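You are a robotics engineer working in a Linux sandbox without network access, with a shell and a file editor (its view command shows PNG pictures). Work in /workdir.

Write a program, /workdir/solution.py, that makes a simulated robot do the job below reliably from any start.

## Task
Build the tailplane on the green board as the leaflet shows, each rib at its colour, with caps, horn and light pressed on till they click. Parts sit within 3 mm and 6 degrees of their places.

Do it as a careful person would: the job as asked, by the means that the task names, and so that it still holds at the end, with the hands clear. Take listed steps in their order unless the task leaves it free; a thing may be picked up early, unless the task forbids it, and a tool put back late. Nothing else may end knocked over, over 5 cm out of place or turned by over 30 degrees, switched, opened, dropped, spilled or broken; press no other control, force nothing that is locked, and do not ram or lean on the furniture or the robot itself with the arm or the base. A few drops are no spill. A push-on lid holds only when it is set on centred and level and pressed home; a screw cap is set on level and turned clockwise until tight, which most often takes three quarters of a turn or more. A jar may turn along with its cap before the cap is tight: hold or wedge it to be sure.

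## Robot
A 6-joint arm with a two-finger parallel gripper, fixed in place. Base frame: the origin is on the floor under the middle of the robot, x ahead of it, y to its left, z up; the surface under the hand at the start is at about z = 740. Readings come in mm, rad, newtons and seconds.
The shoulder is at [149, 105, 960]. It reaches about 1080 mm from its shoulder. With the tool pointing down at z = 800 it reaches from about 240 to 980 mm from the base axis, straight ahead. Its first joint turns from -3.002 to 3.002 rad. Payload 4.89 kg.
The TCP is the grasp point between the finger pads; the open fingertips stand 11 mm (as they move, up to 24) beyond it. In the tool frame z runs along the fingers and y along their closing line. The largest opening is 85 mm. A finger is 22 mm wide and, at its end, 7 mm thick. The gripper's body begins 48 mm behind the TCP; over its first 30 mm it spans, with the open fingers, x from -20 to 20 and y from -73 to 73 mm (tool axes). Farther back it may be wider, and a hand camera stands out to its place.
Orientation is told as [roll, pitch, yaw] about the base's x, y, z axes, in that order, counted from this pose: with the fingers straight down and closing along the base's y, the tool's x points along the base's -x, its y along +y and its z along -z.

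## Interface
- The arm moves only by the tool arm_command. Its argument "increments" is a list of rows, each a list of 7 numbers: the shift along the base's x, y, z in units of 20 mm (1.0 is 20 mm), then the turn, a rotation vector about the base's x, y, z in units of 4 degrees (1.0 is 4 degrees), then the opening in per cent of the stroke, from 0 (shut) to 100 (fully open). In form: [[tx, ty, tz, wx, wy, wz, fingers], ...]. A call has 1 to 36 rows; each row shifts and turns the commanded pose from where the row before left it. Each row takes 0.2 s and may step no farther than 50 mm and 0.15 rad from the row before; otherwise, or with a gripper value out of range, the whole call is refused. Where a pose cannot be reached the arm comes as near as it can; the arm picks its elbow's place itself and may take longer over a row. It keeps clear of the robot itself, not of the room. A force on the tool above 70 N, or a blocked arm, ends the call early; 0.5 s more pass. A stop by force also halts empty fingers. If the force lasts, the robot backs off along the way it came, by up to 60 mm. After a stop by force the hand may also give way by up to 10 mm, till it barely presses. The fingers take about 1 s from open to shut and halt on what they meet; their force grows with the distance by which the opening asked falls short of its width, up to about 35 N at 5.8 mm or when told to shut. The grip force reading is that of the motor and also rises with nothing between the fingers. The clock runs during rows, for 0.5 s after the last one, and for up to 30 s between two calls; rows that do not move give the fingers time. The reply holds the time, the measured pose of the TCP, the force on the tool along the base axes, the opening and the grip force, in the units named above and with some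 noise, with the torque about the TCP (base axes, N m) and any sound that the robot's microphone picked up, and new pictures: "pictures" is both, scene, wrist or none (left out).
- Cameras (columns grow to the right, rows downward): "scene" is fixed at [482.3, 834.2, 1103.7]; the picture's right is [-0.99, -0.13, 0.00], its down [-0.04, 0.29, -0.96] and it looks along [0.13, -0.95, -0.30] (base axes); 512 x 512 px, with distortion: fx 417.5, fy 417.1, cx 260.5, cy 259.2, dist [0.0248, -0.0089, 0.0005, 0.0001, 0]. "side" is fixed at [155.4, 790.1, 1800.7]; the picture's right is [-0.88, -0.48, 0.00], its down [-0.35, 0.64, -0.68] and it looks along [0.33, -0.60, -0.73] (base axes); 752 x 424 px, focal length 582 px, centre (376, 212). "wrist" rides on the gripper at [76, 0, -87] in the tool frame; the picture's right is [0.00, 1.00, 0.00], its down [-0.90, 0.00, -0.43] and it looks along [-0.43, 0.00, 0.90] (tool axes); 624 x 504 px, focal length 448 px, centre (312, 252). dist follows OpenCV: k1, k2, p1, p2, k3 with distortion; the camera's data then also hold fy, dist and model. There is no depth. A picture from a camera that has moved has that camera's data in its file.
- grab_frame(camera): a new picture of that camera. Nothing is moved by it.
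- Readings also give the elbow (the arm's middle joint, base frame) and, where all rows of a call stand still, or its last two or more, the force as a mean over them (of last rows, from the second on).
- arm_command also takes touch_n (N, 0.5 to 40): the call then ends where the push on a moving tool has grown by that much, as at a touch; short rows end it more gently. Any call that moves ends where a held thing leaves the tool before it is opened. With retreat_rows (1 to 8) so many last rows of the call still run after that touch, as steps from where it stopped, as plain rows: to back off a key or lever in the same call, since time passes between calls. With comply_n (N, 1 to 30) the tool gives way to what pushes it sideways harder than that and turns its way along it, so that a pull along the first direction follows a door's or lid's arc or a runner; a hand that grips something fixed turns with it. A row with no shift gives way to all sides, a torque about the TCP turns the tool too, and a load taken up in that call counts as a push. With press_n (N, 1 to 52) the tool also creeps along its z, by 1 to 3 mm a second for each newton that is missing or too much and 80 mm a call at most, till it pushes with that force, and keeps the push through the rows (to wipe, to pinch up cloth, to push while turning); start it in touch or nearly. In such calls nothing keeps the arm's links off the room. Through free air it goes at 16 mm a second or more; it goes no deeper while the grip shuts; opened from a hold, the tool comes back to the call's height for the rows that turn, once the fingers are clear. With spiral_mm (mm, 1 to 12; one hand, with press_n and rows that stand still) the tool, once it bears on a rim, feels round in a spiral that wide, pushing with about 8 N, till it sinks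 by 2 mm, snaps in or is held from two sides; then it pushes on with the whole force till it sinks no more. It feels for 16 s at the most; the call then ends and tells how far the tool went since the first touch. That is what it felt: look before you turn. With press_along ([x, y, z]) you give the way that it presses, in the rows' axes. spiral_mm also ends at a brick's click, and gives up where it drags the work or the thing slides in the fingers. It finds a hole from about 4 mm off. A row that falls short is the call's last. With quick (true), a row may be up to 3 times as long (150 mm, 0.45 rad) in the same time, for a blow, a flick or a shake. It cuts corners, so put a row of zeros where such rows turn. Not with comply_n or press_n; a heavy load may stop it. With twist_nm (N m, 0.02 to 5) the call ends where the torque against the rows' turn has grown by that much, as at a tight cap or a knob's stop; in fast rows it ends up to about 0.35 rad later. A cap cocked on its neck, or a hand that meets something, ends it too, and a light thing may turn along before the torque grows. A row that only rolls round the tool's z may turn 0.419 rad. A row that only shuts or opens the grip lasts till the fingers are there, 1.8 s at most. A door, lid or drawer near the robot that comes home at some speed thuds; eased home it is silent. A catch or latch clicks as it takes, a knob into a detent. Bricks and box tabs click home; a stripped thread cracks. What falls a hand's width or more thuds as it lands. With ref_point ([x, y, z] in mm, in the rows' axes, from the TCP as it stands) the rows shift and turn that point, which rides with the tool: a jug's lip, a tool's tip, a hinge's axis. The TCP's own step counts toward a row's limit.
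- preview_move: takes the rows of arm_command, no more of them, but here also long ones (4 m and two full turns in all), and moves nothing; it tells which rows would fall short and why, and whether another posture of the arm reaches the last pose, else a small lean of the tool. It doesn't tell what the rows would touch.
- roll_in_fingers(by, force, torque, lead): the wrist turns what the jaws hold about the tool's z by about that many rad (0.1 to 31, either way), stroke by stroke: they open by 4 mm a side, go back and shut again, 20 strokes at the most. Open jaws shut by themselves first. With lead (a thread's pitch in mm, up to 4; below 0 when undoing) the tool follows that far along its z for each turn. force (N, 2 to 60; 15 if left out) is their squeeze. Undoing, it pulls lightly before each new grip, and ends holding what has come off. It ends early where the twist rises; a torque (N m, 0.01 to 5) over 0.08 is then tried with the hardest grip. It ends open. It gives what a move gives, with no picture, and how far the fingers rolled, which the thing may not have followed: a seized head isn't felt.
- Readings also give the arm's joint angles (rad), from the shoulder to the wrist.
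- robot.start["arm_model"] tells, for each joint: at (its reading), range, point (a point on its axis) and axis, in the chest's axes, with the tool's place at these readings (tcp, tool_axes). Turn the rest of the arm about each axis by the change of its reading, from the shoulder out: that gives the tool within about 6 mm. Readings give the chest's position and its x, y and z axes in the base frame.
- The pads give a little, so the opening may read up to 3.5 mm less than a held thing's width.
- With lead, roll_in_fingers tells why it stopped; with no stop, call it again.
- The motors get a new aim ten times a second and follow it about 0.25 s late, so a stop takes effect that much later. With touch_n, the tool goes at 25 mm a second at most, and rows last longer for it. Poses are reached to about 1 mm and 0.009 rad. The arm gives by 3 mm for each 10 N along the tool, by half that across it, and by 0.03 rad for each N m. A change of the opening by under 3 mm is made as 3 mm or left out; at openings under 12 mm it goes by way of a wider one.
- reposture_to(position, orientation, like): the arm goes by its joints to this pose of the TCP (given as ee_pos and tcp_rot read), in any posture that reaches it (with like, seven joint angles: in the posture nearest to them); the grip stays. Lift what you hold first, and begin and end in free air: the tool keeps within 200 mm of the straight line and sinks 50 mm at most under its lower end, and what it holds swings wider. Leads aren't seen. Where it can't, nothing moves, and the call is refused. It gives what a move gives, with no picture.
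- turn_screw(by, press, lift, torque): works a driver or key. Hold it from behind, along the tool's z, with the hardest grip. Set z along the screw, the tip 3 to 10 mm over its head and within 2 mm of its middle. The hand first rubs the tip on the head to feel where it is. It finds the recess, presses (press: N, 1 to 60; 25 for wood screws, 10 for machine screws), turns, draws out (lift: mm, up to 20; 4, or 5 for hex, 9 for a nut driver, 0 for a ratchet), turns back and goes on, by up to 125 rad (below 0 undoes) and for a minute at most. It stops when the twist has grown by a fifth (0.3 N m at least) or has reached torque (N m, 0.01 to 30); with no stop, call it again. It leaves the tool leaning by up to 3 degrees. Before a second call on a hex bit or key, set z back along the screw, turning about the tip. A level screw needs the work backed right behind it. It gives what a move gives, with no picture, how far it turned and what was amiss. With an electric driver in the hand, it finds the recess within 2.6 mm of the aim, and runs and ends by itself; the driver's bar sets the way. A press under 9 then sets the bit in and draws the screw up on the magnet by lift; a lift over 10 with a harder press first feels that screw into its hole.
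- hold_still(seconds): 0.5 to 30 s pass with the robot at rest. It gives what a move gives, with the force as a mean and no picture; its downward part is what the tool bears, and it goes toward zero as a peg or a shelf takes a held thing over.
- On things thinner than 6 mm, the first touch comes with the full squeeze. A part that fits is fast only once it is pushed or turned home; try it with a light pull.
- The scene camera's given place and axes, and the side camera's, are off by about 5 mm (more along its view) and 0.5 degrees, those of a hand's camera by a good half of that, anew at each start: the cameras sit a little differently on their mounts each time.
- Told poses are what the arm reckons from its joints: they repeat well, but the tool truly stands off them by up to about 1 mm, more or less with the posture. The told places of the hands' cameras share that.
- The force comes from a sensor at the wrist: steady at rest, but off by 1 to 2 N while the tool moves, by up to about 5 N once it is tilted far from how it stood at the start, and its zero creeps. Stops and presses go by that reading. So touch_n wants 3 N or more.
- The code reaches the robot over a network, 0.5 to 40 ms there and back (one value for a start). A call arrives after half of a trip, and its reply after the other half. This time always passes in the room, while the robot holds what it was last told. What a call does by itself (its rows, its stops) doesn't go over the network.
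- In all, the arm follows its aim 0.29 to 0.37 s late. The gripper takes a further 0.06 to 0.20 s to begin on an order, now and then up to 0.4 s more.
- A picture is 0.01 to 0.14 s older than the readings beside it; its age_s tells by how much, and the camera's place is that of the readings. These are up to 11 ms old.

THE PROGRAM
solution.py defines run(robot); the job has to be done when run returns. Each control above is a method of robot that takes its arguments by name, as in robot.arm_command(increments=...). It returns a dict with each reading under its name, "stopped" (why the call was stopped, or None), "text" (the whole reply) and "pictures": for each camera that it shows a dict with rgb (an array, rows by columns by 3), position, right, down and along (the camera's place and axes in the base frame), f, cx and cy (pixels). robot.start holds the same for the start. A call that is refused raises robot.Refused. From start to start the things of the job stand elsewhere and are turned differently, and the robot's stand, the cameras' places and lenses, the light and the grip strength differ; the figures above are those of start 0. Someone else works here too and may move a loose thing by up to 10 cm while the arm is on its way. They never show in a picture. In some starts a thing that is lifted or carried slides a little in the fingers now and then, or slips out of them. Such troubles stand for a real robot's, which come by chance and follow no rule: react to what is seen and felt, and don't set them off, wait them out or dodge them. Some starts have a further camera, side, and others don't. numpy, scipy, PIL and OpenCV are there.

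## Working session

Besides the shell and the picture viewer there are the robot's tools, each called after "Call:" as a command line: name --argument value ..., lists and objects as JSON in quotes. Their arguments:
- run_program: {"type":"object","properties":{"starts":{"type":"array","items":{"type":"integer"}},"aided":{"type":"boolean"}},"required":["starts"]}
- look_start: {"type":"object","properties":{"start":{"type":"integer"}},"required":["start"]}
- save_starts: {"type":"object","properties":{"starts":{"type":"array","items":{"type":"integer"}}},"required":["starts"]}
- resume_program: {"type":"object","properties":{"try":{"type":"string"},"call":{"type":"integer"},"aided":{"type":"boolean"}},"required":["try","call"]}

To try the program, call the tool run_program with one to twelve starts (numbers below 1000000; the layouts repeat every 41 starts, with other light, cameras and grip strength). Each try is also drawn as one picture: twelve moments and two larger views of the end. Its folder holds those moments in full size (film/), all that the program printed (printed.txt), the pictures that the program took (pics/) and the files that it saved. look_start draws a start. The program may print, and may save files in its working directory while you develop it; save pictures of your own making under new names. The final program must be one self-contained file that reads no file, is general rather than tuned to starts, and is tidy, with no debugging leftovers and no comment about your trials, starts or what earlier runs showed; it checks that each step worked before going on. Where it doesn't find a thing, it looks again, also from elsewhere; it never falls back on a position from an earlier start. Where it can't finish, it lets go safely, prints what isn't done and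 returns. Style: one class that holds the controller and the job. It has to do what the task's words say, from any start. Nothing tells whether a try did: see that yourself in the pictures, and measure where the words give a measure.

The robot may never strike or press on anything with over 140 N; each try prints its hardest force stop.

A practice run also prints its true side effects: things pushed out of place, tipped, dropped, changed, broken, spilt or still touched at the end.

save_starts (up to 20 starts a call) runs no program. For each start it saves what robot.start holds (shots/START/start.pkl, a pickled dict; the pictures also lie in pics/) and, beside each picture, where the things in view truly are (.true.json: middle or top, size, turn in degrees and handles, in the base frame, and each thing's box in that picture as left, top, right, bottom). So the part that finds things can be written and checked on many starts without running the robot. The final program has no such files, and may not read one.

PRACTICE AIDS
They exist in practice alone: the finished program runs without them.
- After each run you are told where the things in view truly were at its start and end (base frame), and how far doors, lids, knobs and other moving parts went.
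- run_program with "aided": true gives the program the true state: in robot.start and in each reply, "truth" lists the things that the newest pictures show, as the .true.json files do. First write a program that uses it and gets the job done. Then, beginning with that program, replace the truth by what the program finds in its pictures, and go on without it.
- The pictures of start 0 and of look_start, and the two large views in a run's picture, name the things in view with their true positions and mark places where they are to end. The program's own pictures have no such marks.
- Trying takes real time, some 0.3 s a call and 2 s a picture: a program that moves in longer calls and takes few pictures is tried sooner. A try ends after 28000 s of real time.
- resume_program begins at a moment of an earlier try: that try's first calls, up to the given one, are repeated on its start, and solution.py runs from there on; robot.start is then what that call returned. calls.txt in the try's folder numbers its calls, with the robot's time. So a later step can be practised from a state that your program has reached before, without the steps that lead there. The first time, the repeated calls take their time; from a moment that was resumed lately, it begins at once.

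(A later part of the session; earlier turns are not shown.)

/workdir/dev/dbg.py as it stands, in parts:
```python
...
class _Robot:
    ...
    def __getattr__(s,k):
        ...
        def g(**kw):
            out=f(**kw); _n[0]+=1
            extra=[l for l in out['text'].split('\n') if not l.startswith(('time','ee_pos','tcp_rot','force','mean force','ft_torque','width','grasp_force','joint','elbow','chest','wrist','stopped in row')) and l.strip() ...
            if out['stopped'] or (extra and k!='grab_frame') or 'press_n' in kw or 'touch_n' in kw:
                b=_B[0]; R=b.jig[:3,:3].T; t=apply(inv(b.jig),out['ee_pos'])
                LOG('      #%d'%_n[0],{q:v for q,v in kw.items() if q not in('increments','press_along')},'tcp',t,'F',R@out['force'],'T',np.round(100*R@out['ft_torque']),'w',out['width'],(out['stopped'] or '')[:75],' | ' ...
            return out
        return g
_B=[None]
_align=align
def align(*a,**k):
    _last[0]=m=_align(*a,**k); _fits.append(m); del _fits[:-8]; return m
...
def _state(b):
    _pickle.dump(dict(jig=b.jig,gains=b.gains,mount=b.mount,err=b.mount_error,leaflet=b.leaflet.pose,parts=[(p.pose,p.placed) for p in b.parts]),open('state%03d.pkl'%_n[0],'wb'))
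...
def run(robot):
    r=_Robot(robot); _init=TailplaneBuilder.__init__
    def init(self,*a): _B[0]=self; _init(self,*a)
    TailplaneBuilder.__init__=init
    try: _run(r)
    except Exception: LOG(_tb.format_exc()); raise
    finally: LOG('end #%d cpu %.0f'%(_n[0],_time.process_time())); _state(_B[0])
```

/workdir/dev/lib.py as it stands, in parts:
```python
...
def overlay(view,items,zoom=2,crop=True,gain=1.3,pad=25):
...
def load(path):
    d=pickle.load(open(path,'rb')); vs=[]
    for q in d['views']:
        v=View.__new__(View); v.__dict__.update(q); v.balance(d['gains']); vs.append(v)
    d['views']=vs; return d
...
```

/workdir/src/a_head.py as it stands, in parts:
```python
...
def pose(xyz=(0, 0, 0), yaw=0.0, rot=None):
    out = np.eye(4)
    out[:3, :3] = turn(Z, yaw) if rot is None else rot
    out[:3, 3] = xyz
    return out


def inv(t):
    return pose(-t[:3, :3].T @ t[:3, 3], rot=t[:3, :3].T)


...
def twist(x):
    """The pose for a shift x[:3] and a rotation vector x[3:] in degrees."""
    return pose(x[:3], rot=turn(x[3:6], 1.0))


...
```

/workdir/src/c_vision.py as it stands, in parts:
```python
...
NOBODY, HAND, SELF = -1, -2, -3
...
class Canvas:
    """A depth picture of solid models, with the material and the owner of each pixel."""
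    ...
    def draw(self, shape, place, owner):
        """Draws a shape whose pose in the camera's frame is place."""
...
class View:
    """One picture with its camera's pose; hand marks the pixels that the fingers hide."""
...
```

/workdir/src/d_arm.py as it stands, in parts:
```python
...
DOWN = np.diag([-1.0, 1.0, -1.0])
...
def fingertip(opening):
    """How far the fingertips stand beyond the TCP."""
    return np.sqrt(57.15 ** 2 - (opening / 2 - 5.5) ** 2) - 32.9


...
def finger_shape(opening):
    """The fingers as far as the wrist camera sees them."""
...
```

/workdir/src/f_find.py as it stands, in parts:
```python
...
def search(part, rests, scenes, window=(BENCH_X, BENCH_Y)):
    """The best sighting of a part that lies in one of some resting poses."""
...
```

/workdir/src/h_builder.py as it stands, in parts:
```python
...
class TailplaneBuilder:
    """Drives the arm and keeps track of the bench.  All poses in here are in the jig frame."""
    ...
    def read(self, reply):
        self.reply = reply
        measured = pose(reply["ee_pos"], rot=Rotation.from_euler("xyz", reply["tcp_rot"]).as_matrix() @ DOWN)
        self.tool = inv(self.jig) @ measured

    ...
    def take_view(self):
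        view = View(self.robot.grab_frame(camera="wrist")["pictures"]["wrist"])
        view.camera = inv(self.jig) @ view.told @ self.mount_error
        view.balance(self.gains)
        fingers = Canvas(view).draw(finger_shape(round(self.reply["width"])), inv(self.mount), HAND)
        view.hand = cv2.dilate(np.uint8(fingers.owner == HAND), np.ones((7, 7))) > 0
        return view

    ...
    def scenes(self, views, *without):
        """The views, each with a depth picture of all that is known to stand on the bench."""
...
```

```bash
cd /workdir; tail -n +22 runs/011_start1/log.txt | cut -c1-330
```

```text
== main spar (after #29, t=52)
   plan cost 0.8 w 9 open 23 tip [ 0.  0. 13.] lean 0 0  goal [ 0. 35.  0.  0.  0.  0.] 0.7s
   #31 confirm sup 0.51 col 1.00 [ 0.8 -1.   0.   0.  -0.  -0.1]
      #36 {'touch_n': 7} tcp [   1.6 -210.9   28.8] F [ 0.4 -0.1  0.1] T [4. 4. 2.] w 22.4  
   #38 took w 8.8
   #40 gauge sup 0.50 col 1.00 [ 0.4 -0.3  0.  -0.1 -0.2  0.3] +- [0.2 0.1 0.9 0.5 1.  0.1] w 8.8 0.1s
   offset board sup 0.67 col 1.00 [-0.   0.1  0.3  0.  -0.  -0. ]
      #43 {'touch_n': 7} tcp [ 0.6 35.1 39.1] F [0.3 0.3 0.8] T [-3.  6.  1.] w 8.8 stopped in row 6: the force on the tool changed by as much as was asked; th 
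   lower drop 0 short 2.0 off [-0.2 -0.2  2.   0.2 -0.3 -0. ]
   #45 gauge sup 0.45 col 1.00 [ 0.3 -0.2  0.3 -0.1  1.2  0. ] +- [0.2 0.1 0.6 0.5 0.7 0.1] w 8.8 0.1s
   offset board sup 0.66 col 1.00 [-0.1 -0.   0.3  0.  -0.  -0. ]
      #48 {'touch_n': 7} tcp [ 1.  35.1 38.9] F [0.1 0.6 0.7] T [-5.  2.  0.] w 8.8 stopped in row 6: the force on the tool changed by as much as was asked; th 
   lower drop 0 short 1.5 off [-0.3 -0.4  1.6 -0.1  0.6 -0. ]
   #51 inspect sup 0.53 col 1.00 [ 0.2 -0.4  0.8  0.4  0.1 -0.1] 
== hinge spar (after #51, t=113)
   plan cost 0.8 w 9 open 23 tip [ 0.  0. 13.] lean 0 0  goal [  0. -35.   0.   0.   0.   0.] 0.6s
   #53 confirm sup 0.70 col 1.00 [ 0.8 -0.3  0.1  0.  -0.   0.1]
      #56 {'touch_n': 7} tcp [   1.4 -166.5   29.8] F [0.7 0.1 0.2] T [-0. 10.  1.] w 22.8  
   #58 took w 8.8
   #60 gauge sup 0.58 col 1.00 [ 0.4 -0.1 -0.9  0.1  0.4  0.1] +- [0.1 0.1 0.3 0.5 0.4 0.1] w 8.8 0.1s
   offset board sup 0.70 col 1.00 [ 0.6 -0.2  0.1  0.  -0.   0.1]
      #64 {'touch_n': 7} tcp [  1.  -35.2  37.6] F [ 0.7 -1.1  5.3] T [-17.  18.   4.] w 8.8  
   lower drop 0 short 0.8 off [-0.5  0.   0.8 -0.   0.3 -0.2]
   #67 inspect sup 0.60 col 1.00 [ 0.1 -1.   0.9 -1.5  0.1 -0.2] 
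== red rib (after #67, t=134)
   plan cost 0.3 w 6 open 20 tip [ 8.  0. 19.] lean 0 0  goal [-127.5    0.     6.     0.     0.    90. ] 0.4s
   #69 confirm sup 0.61 col 1.00 [ 0.3 -0.7  0.   0.  -0.  -0. ]
      #72 {'touch_n': 7} tcp [-353.2 -147.7   35. ] F [0.6 0.4 0.3] T [-3.  8.  1.] w 20.8  
   #74 took w 6.0
   #76 gauge sup 0.62 col 1.00 [ 1.1 -0.1 -1.  -0.   0.8  0.2] +- [0.2 0.1 0.6 0.4 0.4 0.1] w 6.0 0.1s
   offset board sup 0.83 col 1.00 [ 0.3 -0.5 -0.1  0.  -0.   0. ]
      #80 {'touch_n': 7} tcp [-127.5    9.    53.6] F [ 0.1 -0.7  0. ] T [7. 1. 0.] w 6.0 stopped in row 8: the force on the tool changed by as much as was asked; th 
   lower drop 0 short 5.7 off [-0.1  0.1  5.7  0.1 -0.1  0.2]
   #82 gauge sup 0.54 col 1.00 [-0.3 -0.2 -0.4 -0.   0.1  0.1] +- [0.2 0.1 0.6 0.3 0.4 0.1] w 6.0 0.1s
   offset board sup 0.83 col 1.00 [ 0.1 -0.5  0.   0.  -0.   0. ]
      #85 {'touch_n': 7} tcp [-127.2    8.9   53.4] F [0.4 0.1 0.5] T [1. 4. 1.] w 6.0 stopped in row 7: the force on the tool changed by as much as was asked; th 
   lower drop 0 short 5.8 off [ 0.5  0.2  5.8 -0.  -0.   0.1]
   #87 gauge sup 0.54 col 1.00 [ 0.2  0.2 -0.  -0.1 -0.2  0. ] +- [0.2 0.1 0.6 0.3 0.4 0.1] w 6.0 0.1s
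   offset board sup 0.84 col 1.00 [ 0.2 -0.6  0.   0.  -0.  -0. ]
      #90 {'touch_n': 7} tcp [-127.2    8.9   53.3] F [-0.1 -0.   0.3] T [ 4. -1.  1.] w 6.0 stopped in row 7: the force on the tool changed by as much as was asked; th 
   lower drop 0 short 5.7 off [0.2 0.1 5.7 0.1 0.  0.1]
   #93 inspect sup 0.52 col 1.00 [ 0.1  0.3  0.4 -0.1 -0.3  0. ] 
== yellow rib (after #93, t=170)
   plan cost 0.2 w 6 open 20 tip [ 8.  0. 19.] lean 0 0  goal [-76.5   0.    6.    0.    0.   90. ] 0.3s
   #95 confirm sup 0.52 col 1.00 [ 0.8 -0.7  0.   0.  -0.   0.3]
      #98 {'touch_n': 7} tcp [-242.  -147.3   36. ] F [0.1 0.4 0.4] T [-4.  1.  1.] w 20.0  
   #100 took w 6.0
   #102 gauge sup 0.56 col 1.00 [ 0.1  0.2 -0.9  0.3  0.7  0.3] +- [0.3 0.1 0.5 0.4 0.7 0.1] w 6.0 0.1s
   offset board sup 0.82 col 1.00 [ 0.1 -0.5 -0.1  0.  -0.  -0. ]
      #105 {'touch_n': 7} tcp [-76.    8.5  49.2] F [-0.4 -0.4  2.9] T [-15.  -6.   0.] w 6.0  
   lower drop 0 short 0.2 off [ 0.2 -0.1  0.3 -0.4  0.1  0.1]
   #108 inspect sup 0.58 col 1.00 [ 0.6 -0.1  0.2  0.  -1.4  0.1] 
== green rib (after #108, t=191)
   plan cost 0.3 w 6 open 20 tip [ 8.  0. 19.] lean 0 0  goal [-25.5   0.    6.    0.    0.   90. ] 0.4s
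   #110 confirm sup 0.61 col 1.00 [ 0.  -0.2  0.   0.  -0.  -0.2]
      #113 {'touch_n': 7} tcp [-427.4 -148.9   34.7] F [ 0.  -0.1  0.3] T [ 5. -1.  1.] w 20.0  
   #115 took w 6.0
   #117 gauge sup 0.51 col 1.00 [ 0.  -0.2 -0.1  0.1  0.3  0.3] +- [0.1 0.1 0.3 0.5 0.3 0.1] w 6.0 0.1s
   offset board sup 0.82 col 0.51 [-0.1 -0.1 -0.   0.   0.   0. ]
      #120 {'touch_n': 7} tcp [-25.8   8.   48.7] F [ 0.2 -0.5  3.4] T [4. 4. 0.] w 6.0  
   lower drop 0 short 0.2 off [ 0.1  0.3  0.2 -0.3 -0.1 -0.1]
   #123 inspect sup 0.61 col 1.00 [ 0.7 -0.   0.3  0.1 -1.6  0.1] 
== blue rib (after #123, t=214)
   plan cost 0.3 w 6 open 20 tip [ 8.  0. 19.] lean 0 0  goal [25.5  0.   6.   0.   0.  90. ] 0.4s
   #125 confirm sup 0.53 col 1.00 [-0.9 -0.4  0.   0.   0.  -0.5]
      #128 {'touch_n': 7} tcp [-316.  -147.8   34.8] F [-0.1 -0.5 -0.2] T [10. -1.  1.] w 20.0  
   #130 took w 6.0
   #132 gauge sup 0.54 col 1.00 [ 1.4 -0.1  0.6 -0.2  2.7  0.1] +- [0.4 0.1 0.7 0.4 0.4 0.1] w 6.0 0.1s
   offset board sup 0.76 col 1.00 [-0.2  0.2  0.   0.   0.   0.1]
      #135 {'touch_n': 7} tcp [25.4 10.  64.6] F [0.3 0.4 0.9] T [6. 3. 1.] w 6.0 stopped in row 6: the force on the tool changed by as much as was asked; th 
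   lower drop 0 short 15.2 off [ 0.2  0.3 15.3 -0.6  0.1  0. ]
   #137 gauge sup 0.47 col 1.00 [ 0.2  0.   0.2 -0.2  0.7  0.1] +- [0.4 0.1 0.7 0.4 0.4 0.1] w 6.0 0.1s
   offset board sup 0.74 col 0.04 [-0.1  0.1 -0.1 -0.   0.   0. ]
      #142 {'touch_n': 7} tcp [25.6  9.6 64.2] F [0.4 0.5 0.3] T [1. 4. 0.] w 6.0 stopped in row 6: the force on the tool changed by as much as was asked; th 
   lower drop 0 short 14.8 off [ 0.1  0.5 14.7  0.2  0.4 -0. ]
   #144 gauge sup 0.51 col 1.00 [-0.1  0.   0.2 -0.1  1.5  0. ] +- [0.4 0.1 0.8 0.4 0.4 0.1] w 6.0 0.1s
   offset board sup 0.75 col 0.01 [-0.3  0.1  0.   0.   0.   0.1]
      #147 {'touch_n': 7} tcp [24.7  9.2 63.9] F [ 0.1  0.2 -0.1] T [ 2. -1.  0.] w 6.0 stopped in row 6: the force on the tool changed by as much as was asked; th 
   lower drop 0 short 14.2 off [-0.2  0.5 14.2 -0.1 -0.3 -0.1]
   #150 inspect sup 0.36 col 1.00 [ 0.5  0.1  0.1 -0.1 -0.4 -0.2] 
== black rib (after #150, t=249)
   plan cost 0.3 w 6 open 20 tip [ 8.  0. 19.] lean 0 0  goal [76.5  0.   6.   0.   0.  90. ] 0.4s
   #152 confirm sup 0.58 col 1.00 [ 0.1 -0.4  0.   0.  -0.   0. ]
      #155 {'touch_n': 7} tcp [-390.3 -148.4   35.9] F [0.7 0.1 0.7] T [-1. 10.  1.] w 20.0  
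   #157 took w 6.0
   #159 gauge sup 0.54 col 1.00 [ 0.  -0.2 -0.4 -0.1  0.4  0.1] +- [0.1 0.1 0.3 0.4 0.3 0.1] w 6.0 0.1s
   offset board sup 0.73 col 1.00 [-0.2  0.3 -0.1  0.   0.   0. ]
      #163 {'touch_n': 7} tcp [76.2  8.7 49.4] F [ 0.4 -0.4  4.6] T [-7.  8.  0.] w 6.0  
   lower drop 0 short 0.1 off [ 0.2  0.1  0.1 -0.3 -0.2 -0.2]
   #166 inspect sup 0.46 col 1.00 [-0.1  0.5  0.5  0.3  0.3 -0.3] 
== white rib (after #166, t=274)
   plan cost 0.3 w 6 open 20 tip [ 8.  0. 19.] lean 0 0  goal [127.5   0.    6.    0.    0.   90. ] 0.3s
   #168 confirm sup 0.49 col 1.00 [ 0.9 -0.8  0.   0.   0.   0.3]
      #172 {'touch_n': 7} tcp [-278.7 -148.4   35.1] F [0.4 0.1 0.5] T [1. 4. 1.] w 20.0  
   #174 took w 6.0
   #176 gauge sup 0.42 col 0.61 [ 1.3 -0.1  0.4 -0.1  1.5 -0. ] +- [0.4 0.1 0.7 0.5 0.5 0.1] w 6.0 0.1s
   offset board sup 0.74 col 0.82 [-0.2  0.3 -0.   0.   0.  -0. ]
      #180 {'touch_n': 7} tcp [127.1   8.5  51.8] F [0.5 0.2 0.2] T [-1.  6.  1.] w 6.0 stopped in row 8: the force on the tool changed by as much as was asked; th 
   lower drop 0 short 2.3 off [-0.2 -0.7  2.4 -0.4  0.1 -0. ]
   #182 gauge sup 0.54 col 0.60 [-1.   0.2  1.6 -0.2 -0.5  0.2] +- [0.2 0.1 0.4 0.5 0.3 0.1] w 6.0 0.1s
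   offset board sup 0.72 col 0.89 [-0.4  0.4 -0.   0.   0.   0. ]
      #186 {'touch_n': 7} tcp [127.7   8.   51.6] F [ 0.2 -0.4  5.2] T [-11.   6.   0.] w 6.0  
   lower drop 0 short 0.6 off [ 0.6  0.   0.5  0.2 -0.1 -0.3]
   #189 inspect sup 0.58 col 1.00 [ 0.9  0.8  0.8  0.2 -1.8 -0.3] 
== root block (after #189, t=307)
   plan cost 9.5 w 20 open 34 tip [20.  0. 25.] lean 0 0  goal [-151.    0.    6.    0.    0.   90.] 0.5s
   #191 confirm sup 0.52 col 1.00 [ 0.9  0.1  0.1  0.   0.  -0.5]
      #194 {'touch_n': 7} tcp [-327.9   57.1   37.1] F [0.4 0.4 0.6] T [-3.  4.  1.] w 34.0  
   #196 took w 20.0
   #198 gauge sup 0.89 col 1.00 [ 0.   0.  -0.9 -0.   0.1 -0.2] +- [0.1 0.1 0.4 0.6 0.3 0.1] w 20.0 0.1s
   offset board sup 0.73 col 1.00 [ 0.1 -0.5  0.   0.  -0.   0. ]
      #203 {'touch_n': 7} tcp [-150.5   19.7   61.3] F [0.1 0.1 0.5] T [-2.  1.  0.] w 20.0  
   lower drop 7 short 0.1 off [ 0.4  0.2  7.2 -0.2  0.2  0.1]
   #206 inspect sup 0.72 col 1.00 [-0.1 -0.8 -0.3  0.3 -0.1 -0.4] 
== tip block (after #206, t=331)
   plan cost 13.4 w 51 open 65 tip [  4.  -15.4  24. ] lean 0 0  goal [151.   0.   6.   0.   0.  90.] 0.4s
   #208 confirm sup 0.76 col 1.00 [-0.4 -0.2  0.1 -0.   0.  -0.1]
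      #213 {'touch_n': 7} tcp [-390.6  100.1   33.2] F [0.4 0.3 0.7] T [-1.  4.  2.] w 64.8  
   #215 took w 50.8
   #217 gauge sup 0.59 col 1.00 [ 1.   0.1  1.4 -0.4  3.2  0.6] +- [0.1 0.  0.2 0.3 0.2 0.1] w 50.8 0.1s
   offset board sup 0.69 col 1.00 [-0.1  0.1  0.   0.  -0.   0.1]
      #222 {'touch_n': 7} tcp [165.9   4.1  59.5] F [ 0.6  0.4 -0.3] T [-4.  6.  0.] w 50.8  
   lower drop 7 short 0.0 off [-0.2 -0.1  7.  -0.  -0.1 -0.1]
   #225 inspect sup 0.70 col 1.00 [ 0.1  0.5  1.2 -0.2  1.2 -0.3] 
== root bracket (after #225, t=359)
   plan cost 4.9 w 32 open 41 tip [-5.   0.   9.5] lean 0 0  goal [-102.  -35.   10.    0.    0.   90.] 0.4s
   #227 confirm sup 0.63 col 1.00 [-0.4  0.3  0.1  0.   0.   0. ]
      #230 {'touch_n': 7} tcp [-235.4   64.1   21.6] F [0.2 0.2 0.5] T [-1.  2.  1.] w 40.8  
   #232 took w 32.0
   #234 gauge sup 0.73 col 0.27 [ 0.1 -0.1  0.2  0.2 -0.5  0.3] +- [0.4 0.2 0.5 0.5 0.6 0.3] w 32.0 0.1s
   offset board sup 0.74 col 1.00 [-0.5  0.4 -0.   0.   0.   0.1]
      #237 {'touch_n': 7} tcp [-102.2  -39.8   43.5] F [0.2 0.4 0.9] T [-5.  2.  1.] w 32.0 stopped in row 7: the force on the tool changed by as much as was asked; th 
   lower drop 0 short -0.2 off [ 0.7 -0.2 -0.2 -0.2  0.  -0.3]
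   #240 inspect sup 0.77 col 0.52 [ 0.5  0.3  1.5 -0.3 -0.1  0.2] 
== tip bracket (after #240, t=383)
   plan cost 4.8 w 32 open 37 tip [-5.  0.  8.] lean 0 0  goal [102. -35.  10.   0.   0.  90.] 0.4s
   #242 confirm sup 0.77 col 1.00 [-0.7  0.1  0.1 -0.   0.   0. ]
      #245 {'touch_n': 7} tcp [-256.8  155.5   18.7] F [0.4 0.2 0.4] T [-1.  4.  2.] w 38.0  
   #247 took w 32.0
   #249 gauge sup 0.82 col 0.88 [ 0.  -0.1 -0.3  0.4 -1.   0.1] +- [0.4 0.1 0.5 0.4 0.7 0.4] w 32.0 0.1s
   offset board sup 0.87 col 0.00 [-0.5  0.5 -0.   0.   0.   0. ]
      #252 {'touch_n': 7} tcp [101.1 -39.3  40.8] F [-0.2 -0.8  5.5] T [5. 5. 3.] w 32.0  
   lower drop 0 short 0.4 off [-0.1  0.3  0.4  0.3  0.1  0.3]
   #255 inspect sup 0.81 col 1.00 [ 0.2  0.7  1.6  0.1 -0.1  0.3] 
== elevator (after #255, t=406)
   plan cost 1.9 w 48 open 62 tip [ 0.  -1.2  3. ] lean 0 0  goal [  0. -85.  16.   0.   0.   0.] 0.5s
   #258 confirm sup 0.49 col 1.00 [-0.3  0.4  0.  -0.  -0.  -0. ]
      #262 {'touch_n': 7} tcp [469.4 108.9  12.4] F [0.5 0.1 0.3] T [2. 6. 1.] w 62.8  
   #264 took w 48.8
   #266 gauge sup 0.88 col 1.00 [ 0.6 -0.3  0.3 -0.2  0.   0.6] +- [0.1 0.1 0.2 0.6 0.2 0. ] w 48.8 0.1s
   offset board sup 0.68 col 1.00 [ 0.4 -0.5 -0.  -0.  -0.  -0.1]
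      #271 {'touch_n': 7} tcp [  1.  -86.4  40.7] F [0.  0.  2.9] T [8. 6. 1.] w 48.8  
   lower drop 0 short 0.3 off [ 0.1 -0.   0.3  0.1  0.4 -0. ]
   #274 inspect sup 0.76 col 1.00 [ 0.5 -0.1  2.9  0.1 -0.5 -0. ] 
== root cap (after #274, t=442)
   plan cost 1.7 w 16 open 30 tip [0. 0. 4.] lean 0 0  goal [-101.3  -84.6   29.7   -0.3   -0.    30.2] 0.4s
   #276 confirm sup 0.89 col 1.00 [-0.1  0.5 -0.   0.  -0.  -0. ]
      #279 {'touch_n': 7} tcp [ 317.2 -162.7   16. ] F [0.4 0.1 0.4] T [-1.  4.  0.] w 29.6  
   #281 took w 15.9
   #283 gauge sup 0.53 col 1.00 [-0.   0.1  0.2 -0.  -0.1  0. ] +- [0.8 0.2 1.  0.7 1.5 0.7] w 15.6 0.1s
   offset root bracket sup 0.60 col 0.93 [-0.2 -0.7 -0.  -0.  -0.  -0. ]
      #286 {'touch_n': 7} tcp [-101.7  -83.7   57.1] F [0.1 0.4 2.4] T [-1. -1.  1.] w 15.6  
   lower drop 0 short -0.9 off [-0.2  0.5 -0.9  0.   0.  -0.1]
      #287 {'press_n': 45} tcp [-101.5  -82.7   51.5] F [ 0.7 -6.8 44.6] T [-8. -3. -3.] w 15.6  heard: snap
   #288 push False
   #291 inspect sup 0.33 col 0.83 [ 0.3 -0.2 -0.5  0.  -0.   0. ] 
== tip cap (after #291, t=470)
   plan cost 3.8 w 16 open 30 tip [0.  0.  5.5] lean 0 0  goal [102.4 -84.4  29.5   0.2  -0.  -59.7] 0.3s
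   #293 confirm sup 0.85 col 1.00 [-0.1  0.7 -0.   0.   0.  -0. ]
      #296 {'touch_n': 7} tcp [ 210.6 -127.3   17.5] F [0.4 0.3 0.4] T [-3.  6.  0.] w 29.6  
   #298 took w 15.6
   #300 gauge sup 0.72 col 1.00 [-0.4  0.4  0.1 -0.1 -0.1 -0. ] +- [0.8 0.2 1.2 0.7 1.5 0.7] w 15.6 0.1s
   offset tip bracket sup 0.78 col 0.90 [-0.2 -0.3 -0.   0.   0.   0. ]
      #303 {'touch_n': 7} tcp [102.5 -85.4  58.8] F [-0.1 -0.2  3.2] T [ 1. -1.  1.] w 15.6  
   lower drop 0 short -0.3 off [ 0.1 -0.2 -0.3 -0.1  0.1  0.2]
      #304 {'press_n': 45} tcp [103.3 -83.8  51.5] F [-0.5 -5.7 43.9] T [-4. 16.  8.] w 15.6  heard: snap
   #305 push False
   #308 inspect sup 0.57 col 0.87 [ 0.2 -0.5 -1.   0.  -0.  -0. ] 
== front stringer (after #308, t=497)
   plan cost 5.7 w 10 open 24 tip [-100.     0.     2.5] lean 0 0  goal [ 0. 35. 30.  0.  0.  0.] 0.6s
   #310 confirm sup 0.51 col 1.00 [ 0.4  0.5  0.   0.   0.  -0.1]
      #313 {'touch_n': 7} tcp [ 249.4 -111.2   15.1] F [0.4 0.3 0.7] T [-2.  5.  0.] w 24.4  
   #315 took w 10.0
   #317 gauge sup 0.65 col 1.00 [ 0.1 -0.2 -0.1  0.  -0.1  0.5] +- [0.5 0.1 1.3 0.7 1.1 0.2] w 10.0 0.1s
   offset board sup 0.76 col 0.58 [-0.1 -0.3  0.1  0.   0.   0. ]
      #321 {'touch_n': 7} tcp [-100.1   35.1   57.2] F [ 0.6 -0.8  4.5] T [-3.  7. -2.] w 10.0  
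   lower drop 0 short 0.2 off [ 0.1 -0.1  0.2  0.1 -0.  -0.2]
   #324 inspect sup 0.57 col 1.00 [-0.  -0.2  0.5  0.   0.2  0.1] 
== rear stringer (after #324, t=523)
   plan cost 5.5 w 10 open 24 tip [-95.    0.    2.5] lean 0 0  goal [  0. -35.  30.   0.   0.   0.] 0.3s
   #326 confirm sup 0.48 col 1.00 [-0.3  0.   0.   0.   0.   0. ]
      #329 {'touch_n': 7} tcp [311.2 -80.5  15.1] F [0.6 0.  0.1] T [1. 7. 1.] w 24.0  
   #331 took w 10.0
      #332 {} tcp [198.9 -40.5 107.8] F [0.8 0.3 0.3] T [-2. 11.  0.] w 0.0 stopped in row 11: the held thing left the tool; the commanded pose is now  
end #332 cpu 67
```

View /workdir/runs/011_start1/film.png

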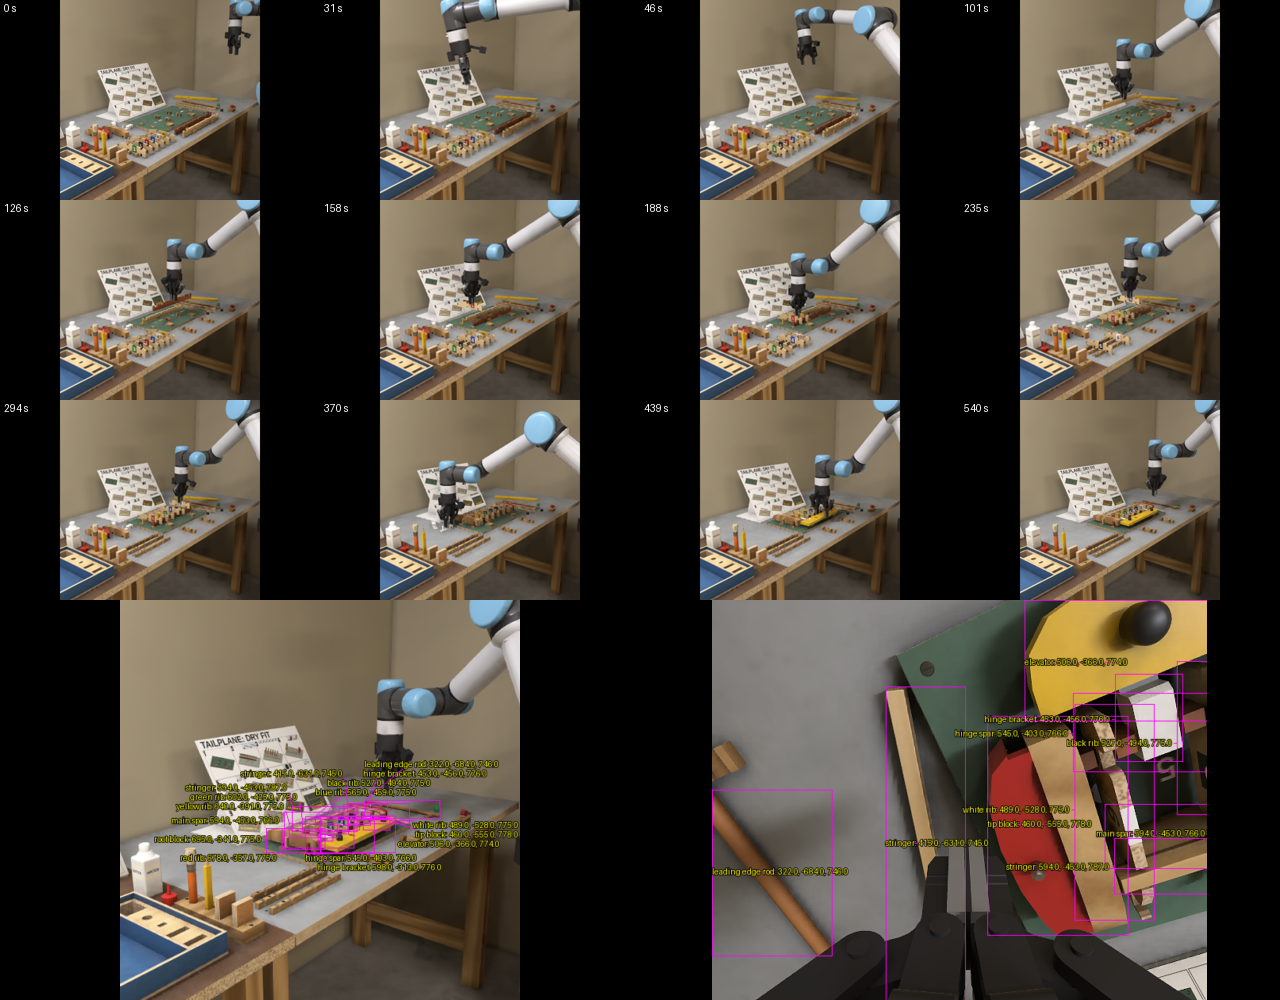

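```bash
cd /workdir && cat > dev/fits.py <<'EOF'
import sys,glob,cv2,numpy as np,re
def sheet(ims,width=1800,name='/tmp/m.png'):
    rows=[[]]
    for i in ims:
        if rows[-1] and sum(j.shape[1]+3 for j in rows[-1])+i.shape[1]>width: rows.append([])
        rows[-1].append(i)
    R=[]
    for r in rows:
        h=max(i.shape[0] for i in r); R.append(np.hstack([np.pad(i,((0,h-i.shape[0]+3),(0,3),(0,0))) for i in r]))
    w=max(r.shape[1] for r in R)
    cv2.imwrite(name,np.vstack([np.pad(r,((0,0),(0,w-r.shape[1]),(0,0))) for r in R]))
if __name__=='__main__':
    fs=[f for f in sorted(glob.glob(glob.glob(f'/workdir/runs/{sys.argv[1]}*')[0]+'/fits/*')) if re.search(sys.argv[2],f.split('/')[-1])]
    z=float(sys.argv[3]) if len(sys.argv)>3 else 1
    sheet([cv2.resize(cv2.imread(f),None,fx=z,fy=z,interpolation=cv2.INTER_CUBIC) for f in fs])
EOF
python dev/fits.py 011 '(076|102|117|132|159|176|182|217)_gauge' 1.6
```

```text
(no output)
```

View /tmp/m.png

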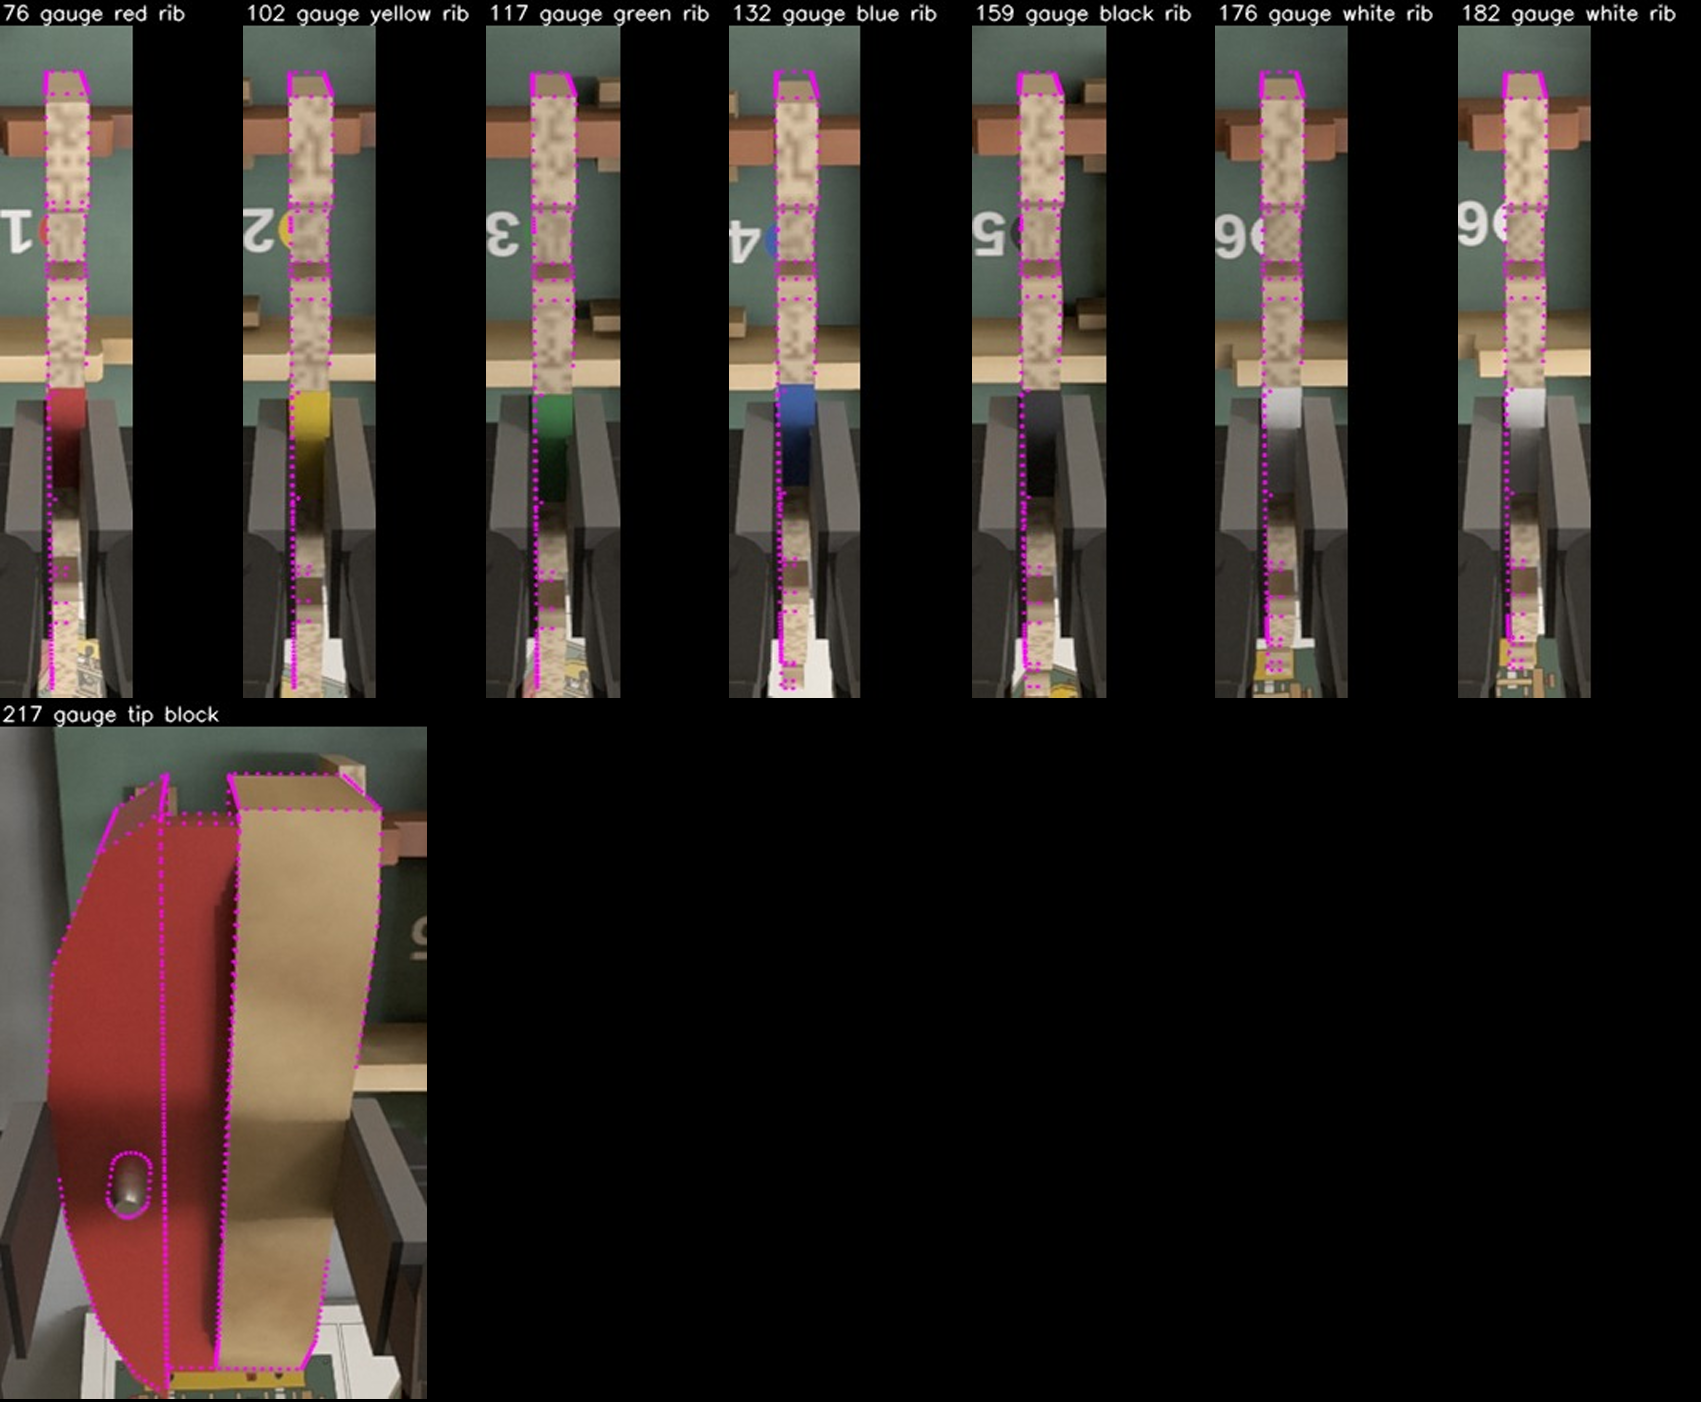

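```bash
cd /workdir && cat runs/011_start1/pics/132_wrist.json | head -c 600; echo; python - <<'EOF'
s=open('src/h_builder.py').read()
s=s.replace('''        fingers = Canvas(view).draw(finger_shape(round(self.reply["width"])), inv(self.mount), HAND)
        view.hand = cv2.dilate(np.uint8(fingers.owner == HAND), np.ones((7, 7))) > 0
''','''        fingers = finger_shape(round(2 * self.reply["width"]) / 2)
        view.hand = Canvas(view).draw(fingers, inv(self.mount @ self.mount_error), HAND).owner == HAND
        view.hand = cv2.dilate(np.uint8(view.hand), np.ones((5, 5))) > 0
''')
open('src/h_builder.py','w').write(s)
EOF
cat > dev/rp.py <<'EOF'
"""replay helper: a builder at call n of a run"""
from lib import *
import json,re,os
class Fake:
    def __init__(s,start): s.start=start
    def grab_frame(s,camera): return {'pictures':{'wrist':s.pic}}
def picture(run,n):
    j=json.load(open(f'{run}/pics/{n:03d}_wrist.json')); j=j.get('camera',j) if isinstance(j.get('camera'),dict) else j
    j['rgb']=cv2.imread(f'{run}/pics/{n:03d}_wrist.png')[...,::-1].copy(); return j
def at(tag,n,width=None):
    run=glob.glob(f'/workdir/runs/{tag}*')[0]; s=int(run.split('start')[-1])
    f=f'{run}/start.pkl' if os.path.exists(f'{run}/start.pkl') else f'/workdir/shots/{s}/start.pkl'
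    b=TailplaneBuilder(Fake(pickle.load(open(f,'rb')))); b.run=run
    st=pickle.load(open([f for f in sorted(glob.glob(run+'/state*.pkl')) if int(f[-7:-4])<=n][-1],'rb'))
    b.jig,b.gains,b.mount,b.mount_error,b.leaflet.pose=st['jig'],st['gains'],st['mount'],st['err'],st['leaflet']; b.room.pose=np.eye(4)
    for p,(q,ok) in zip(b.parts,st['parts']): p.pose,p.placed=q,ok
    b.P={p.name:p for p in b.parts}
    return b
def shot(b,n,width=None):
    b.robot.pic=picture(b.run,n)
    if width is None: width=pickle.load(open(b.run+'/widths.pkl','rb'))[n]
    b.reply={'width':width}; v=b.take_view(); b.tool=b.aim=inv(b.jig)@v.told@inv(b.mount); return v
EOF
cat > dev/t11.py <<'EOF'
from rp import *
ims=[]
for n,name in ((76,'red'),(102,'yellow'),(117,'green'),(132,'blue'),(159,'black'),(176,'white')):
    b=at('011',n); v=shot(b,n,6.0); p=b.held=b.P[name+' rib']
    hold=pose((8,0,19+fingertip(6)),rot=DOWN); b.in_hand=inv(hold)
    pads=pose(Z*(fingertip(6)-7)); camera,local=inv(v.camera)@b.tool@pads,inv(pads)@b.in_hand; sc=b.scenes([v])
    for sig,se in (((1,.4,.5,.5,.3,.7),{0:2}),((2,0.4,1.5,0.7,1.5,0.7),{0:3,2:3,4:3}),((5,0.4,5,0.7,6,0.7),{0:10,2:8,4:12})):
        m=align(p.shape,sc,lambda x,_:camera@twist(x)@local,sig,se); print(name,m.x,'%.2f'%m.support)
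        if len(se)==1: 
            v2=View.__new__(View); v2.rgb=v.rgb.copy(); v2.rgb[v.hand]=v2.rgb[v.hand]//2+np.uint8([0,60,60]); ims.append(overlay(v2,m.outlines,2.2)[::-1,::-1])
sheet(ims)
EOF
cd dev && python t11.py
```

```text
{"position": [714.3, 32.8, 944.2], "right": [0.7068, 0.7074, 0.0019], "down": [0.6383, -0.639, 0.4294], "along": [0.305, -0.3022, -0.9031], "f": 447.5, "cx": 312.0, "cy": 252.0, "age_s": 0.084}Traceback (most recent call last):
  File "/workdir/dev/t11.py", line 4, in <module>
    b=at('011',n); v=shot(b,n,6.0); p=b.held=b.P[name+' rib']
                     ~~~~^^^^^^^^^
  File "/workdir/dev/rp.py", line 20, in shot
    b.robot.pic=picture(b.run,n)
                ~~~~~~~^^^^^^^^^
  File "/workdir/dev/rp.py", line 8, in picture
    j=json.load(open(f'{run}/pics/{n:03d}_wrist.json')); j=j.get('camera',j) if isinstance(j.get('camera'),dict) else j
                ~~~~^^^^^^^^^^^^^^^^^^^^^^^^^^^^^^^^^^
FileNotFoundError: [Errno 2] No such file or directory: '/workdir/runs/011_start1/pics/076_wrist.json'
```

```bash
cd /workdir && ls runs/011_start1/pics/*.png | sed 's/.*\///; s/_wrist.png//' | tr '\n' ' '; grep grab runs/011_start1/calls.txt | cut -d' ' -f1 | tr '\n' ' '
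```

```text
000_scene.png 000_side.png 000 004 006 009 012 014 017 019 022 024 027 029 032 034 037 040 051 057 064 066 075 083 085 094 100 106 113 115 123 130 132 140 147 149 157 163 170 177 179 187 194 197 205 212 219 222 229 238 240 250 258 260 268 274 276 284 290 294 302 311 313 320 329 331 339 347 349 357 364 366 3 5 7 9 11 13 15 17 19 21 23 25 27 29 31 40 45 51 53 60 67 69 76 82 87 93 95 102 108 110 117 123 125 132 137 144 150 152 159 166 168 176 182 189 191 198 206 208 217 225 227 234 240 242 249 255 258 266 274 276 283 291 293 300 308 310 317 324 326 
```

```bash
cd /workdir && python - <<'EOF'
s=open('dev/rp.py').read()
s=s.replace('''def picture(run,n):
''','''def picture(run,n):
    calls=[int(l.split()[0]) for l in open(run+'/calls.txt') if 'grab_frame' in l]
    n=sorted(int(os.path.basename(f)[:3]) for f in glob.glob(run+'/pics/*_wrist.png'))[1:][calls.index(n)]
''')
open('dev/rp.py','w').write(s)
s=open('dev/dbg.py').read()
s=s.replace("out=f(**kw); _n[0]+=1\n","out=f(**kw); _n[0]+=1; _widths[_n[0]]=out.get('width')\n").replace("_B=[None]","_B=[None]; _widths={}")
s=s.replace("    r=_Robot(robot);","    _pickle.dump(robot.start,open('start.pkl','wb')); r=_Robot(robot);").replace("_state(_B[0])","_state(_B[0]); _pickle.dump(_widths,open('widths.pkl','wb'))")
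open('dev/dbg.py','w').write(s)
EOF
cd dev && python t11.py
```

```text
red [ 0.75 -0.26  0.03 -0.04  0.02  0.4 ] 0.45
red [ 1.42 -0.37 -0.96  0.    1.25  0.23] 0.67
red [ 0.38 -0.22  3.38 -0.08  3.56  0.17] 0.82
yellow [ 0.46 -0.16 -0.22 -0.03  0.01  0.29] 0.68
yellow [ 0.51 -0.18 -0.34 -0.03 -0.01  0.29] 0.68
yellow [ 0.55 -0.18 -0.41  0.   -0.05  0.29] 0.69
green [-0.59 -0.26 -0.47  0.01  0.04  0.05] 0.63
green [-0.51 -0.27 -0.78  0.03  0.23  0.07] 0.65
green [-0.48 -0.27 -0.84  0.01  0.21  0.07] 0.64
blue [ 0.85 -0.33 -0.13 -0.05  0.11  0.19] 0.60
blue [ 1.91 -0.33  1.09 -0.02  2.1   0.18] 0.45
blue [ 0.16 -0.15  4.14  0.06  1.06  0.25] 0.67
black [ 0.02 -0.28  0.1  -0.05  0.07  0.05] 0.60
black [-0.01 -0.27  0.06 -0.08  0.25  0.05] 0.60
black [-0.01 -0.26  0.05 -0.09  0.26  0.04] 0.60
white [-0.1  -0.3  -0.07 -0.09  0.11  0.22] 0.59
white [ 0.   -0.26  0.69 -0.1  -0.26  0.26] 0.55
white [-0.2  -0.19  1.77 -0.02 -0.1   0.26] 0.60
```

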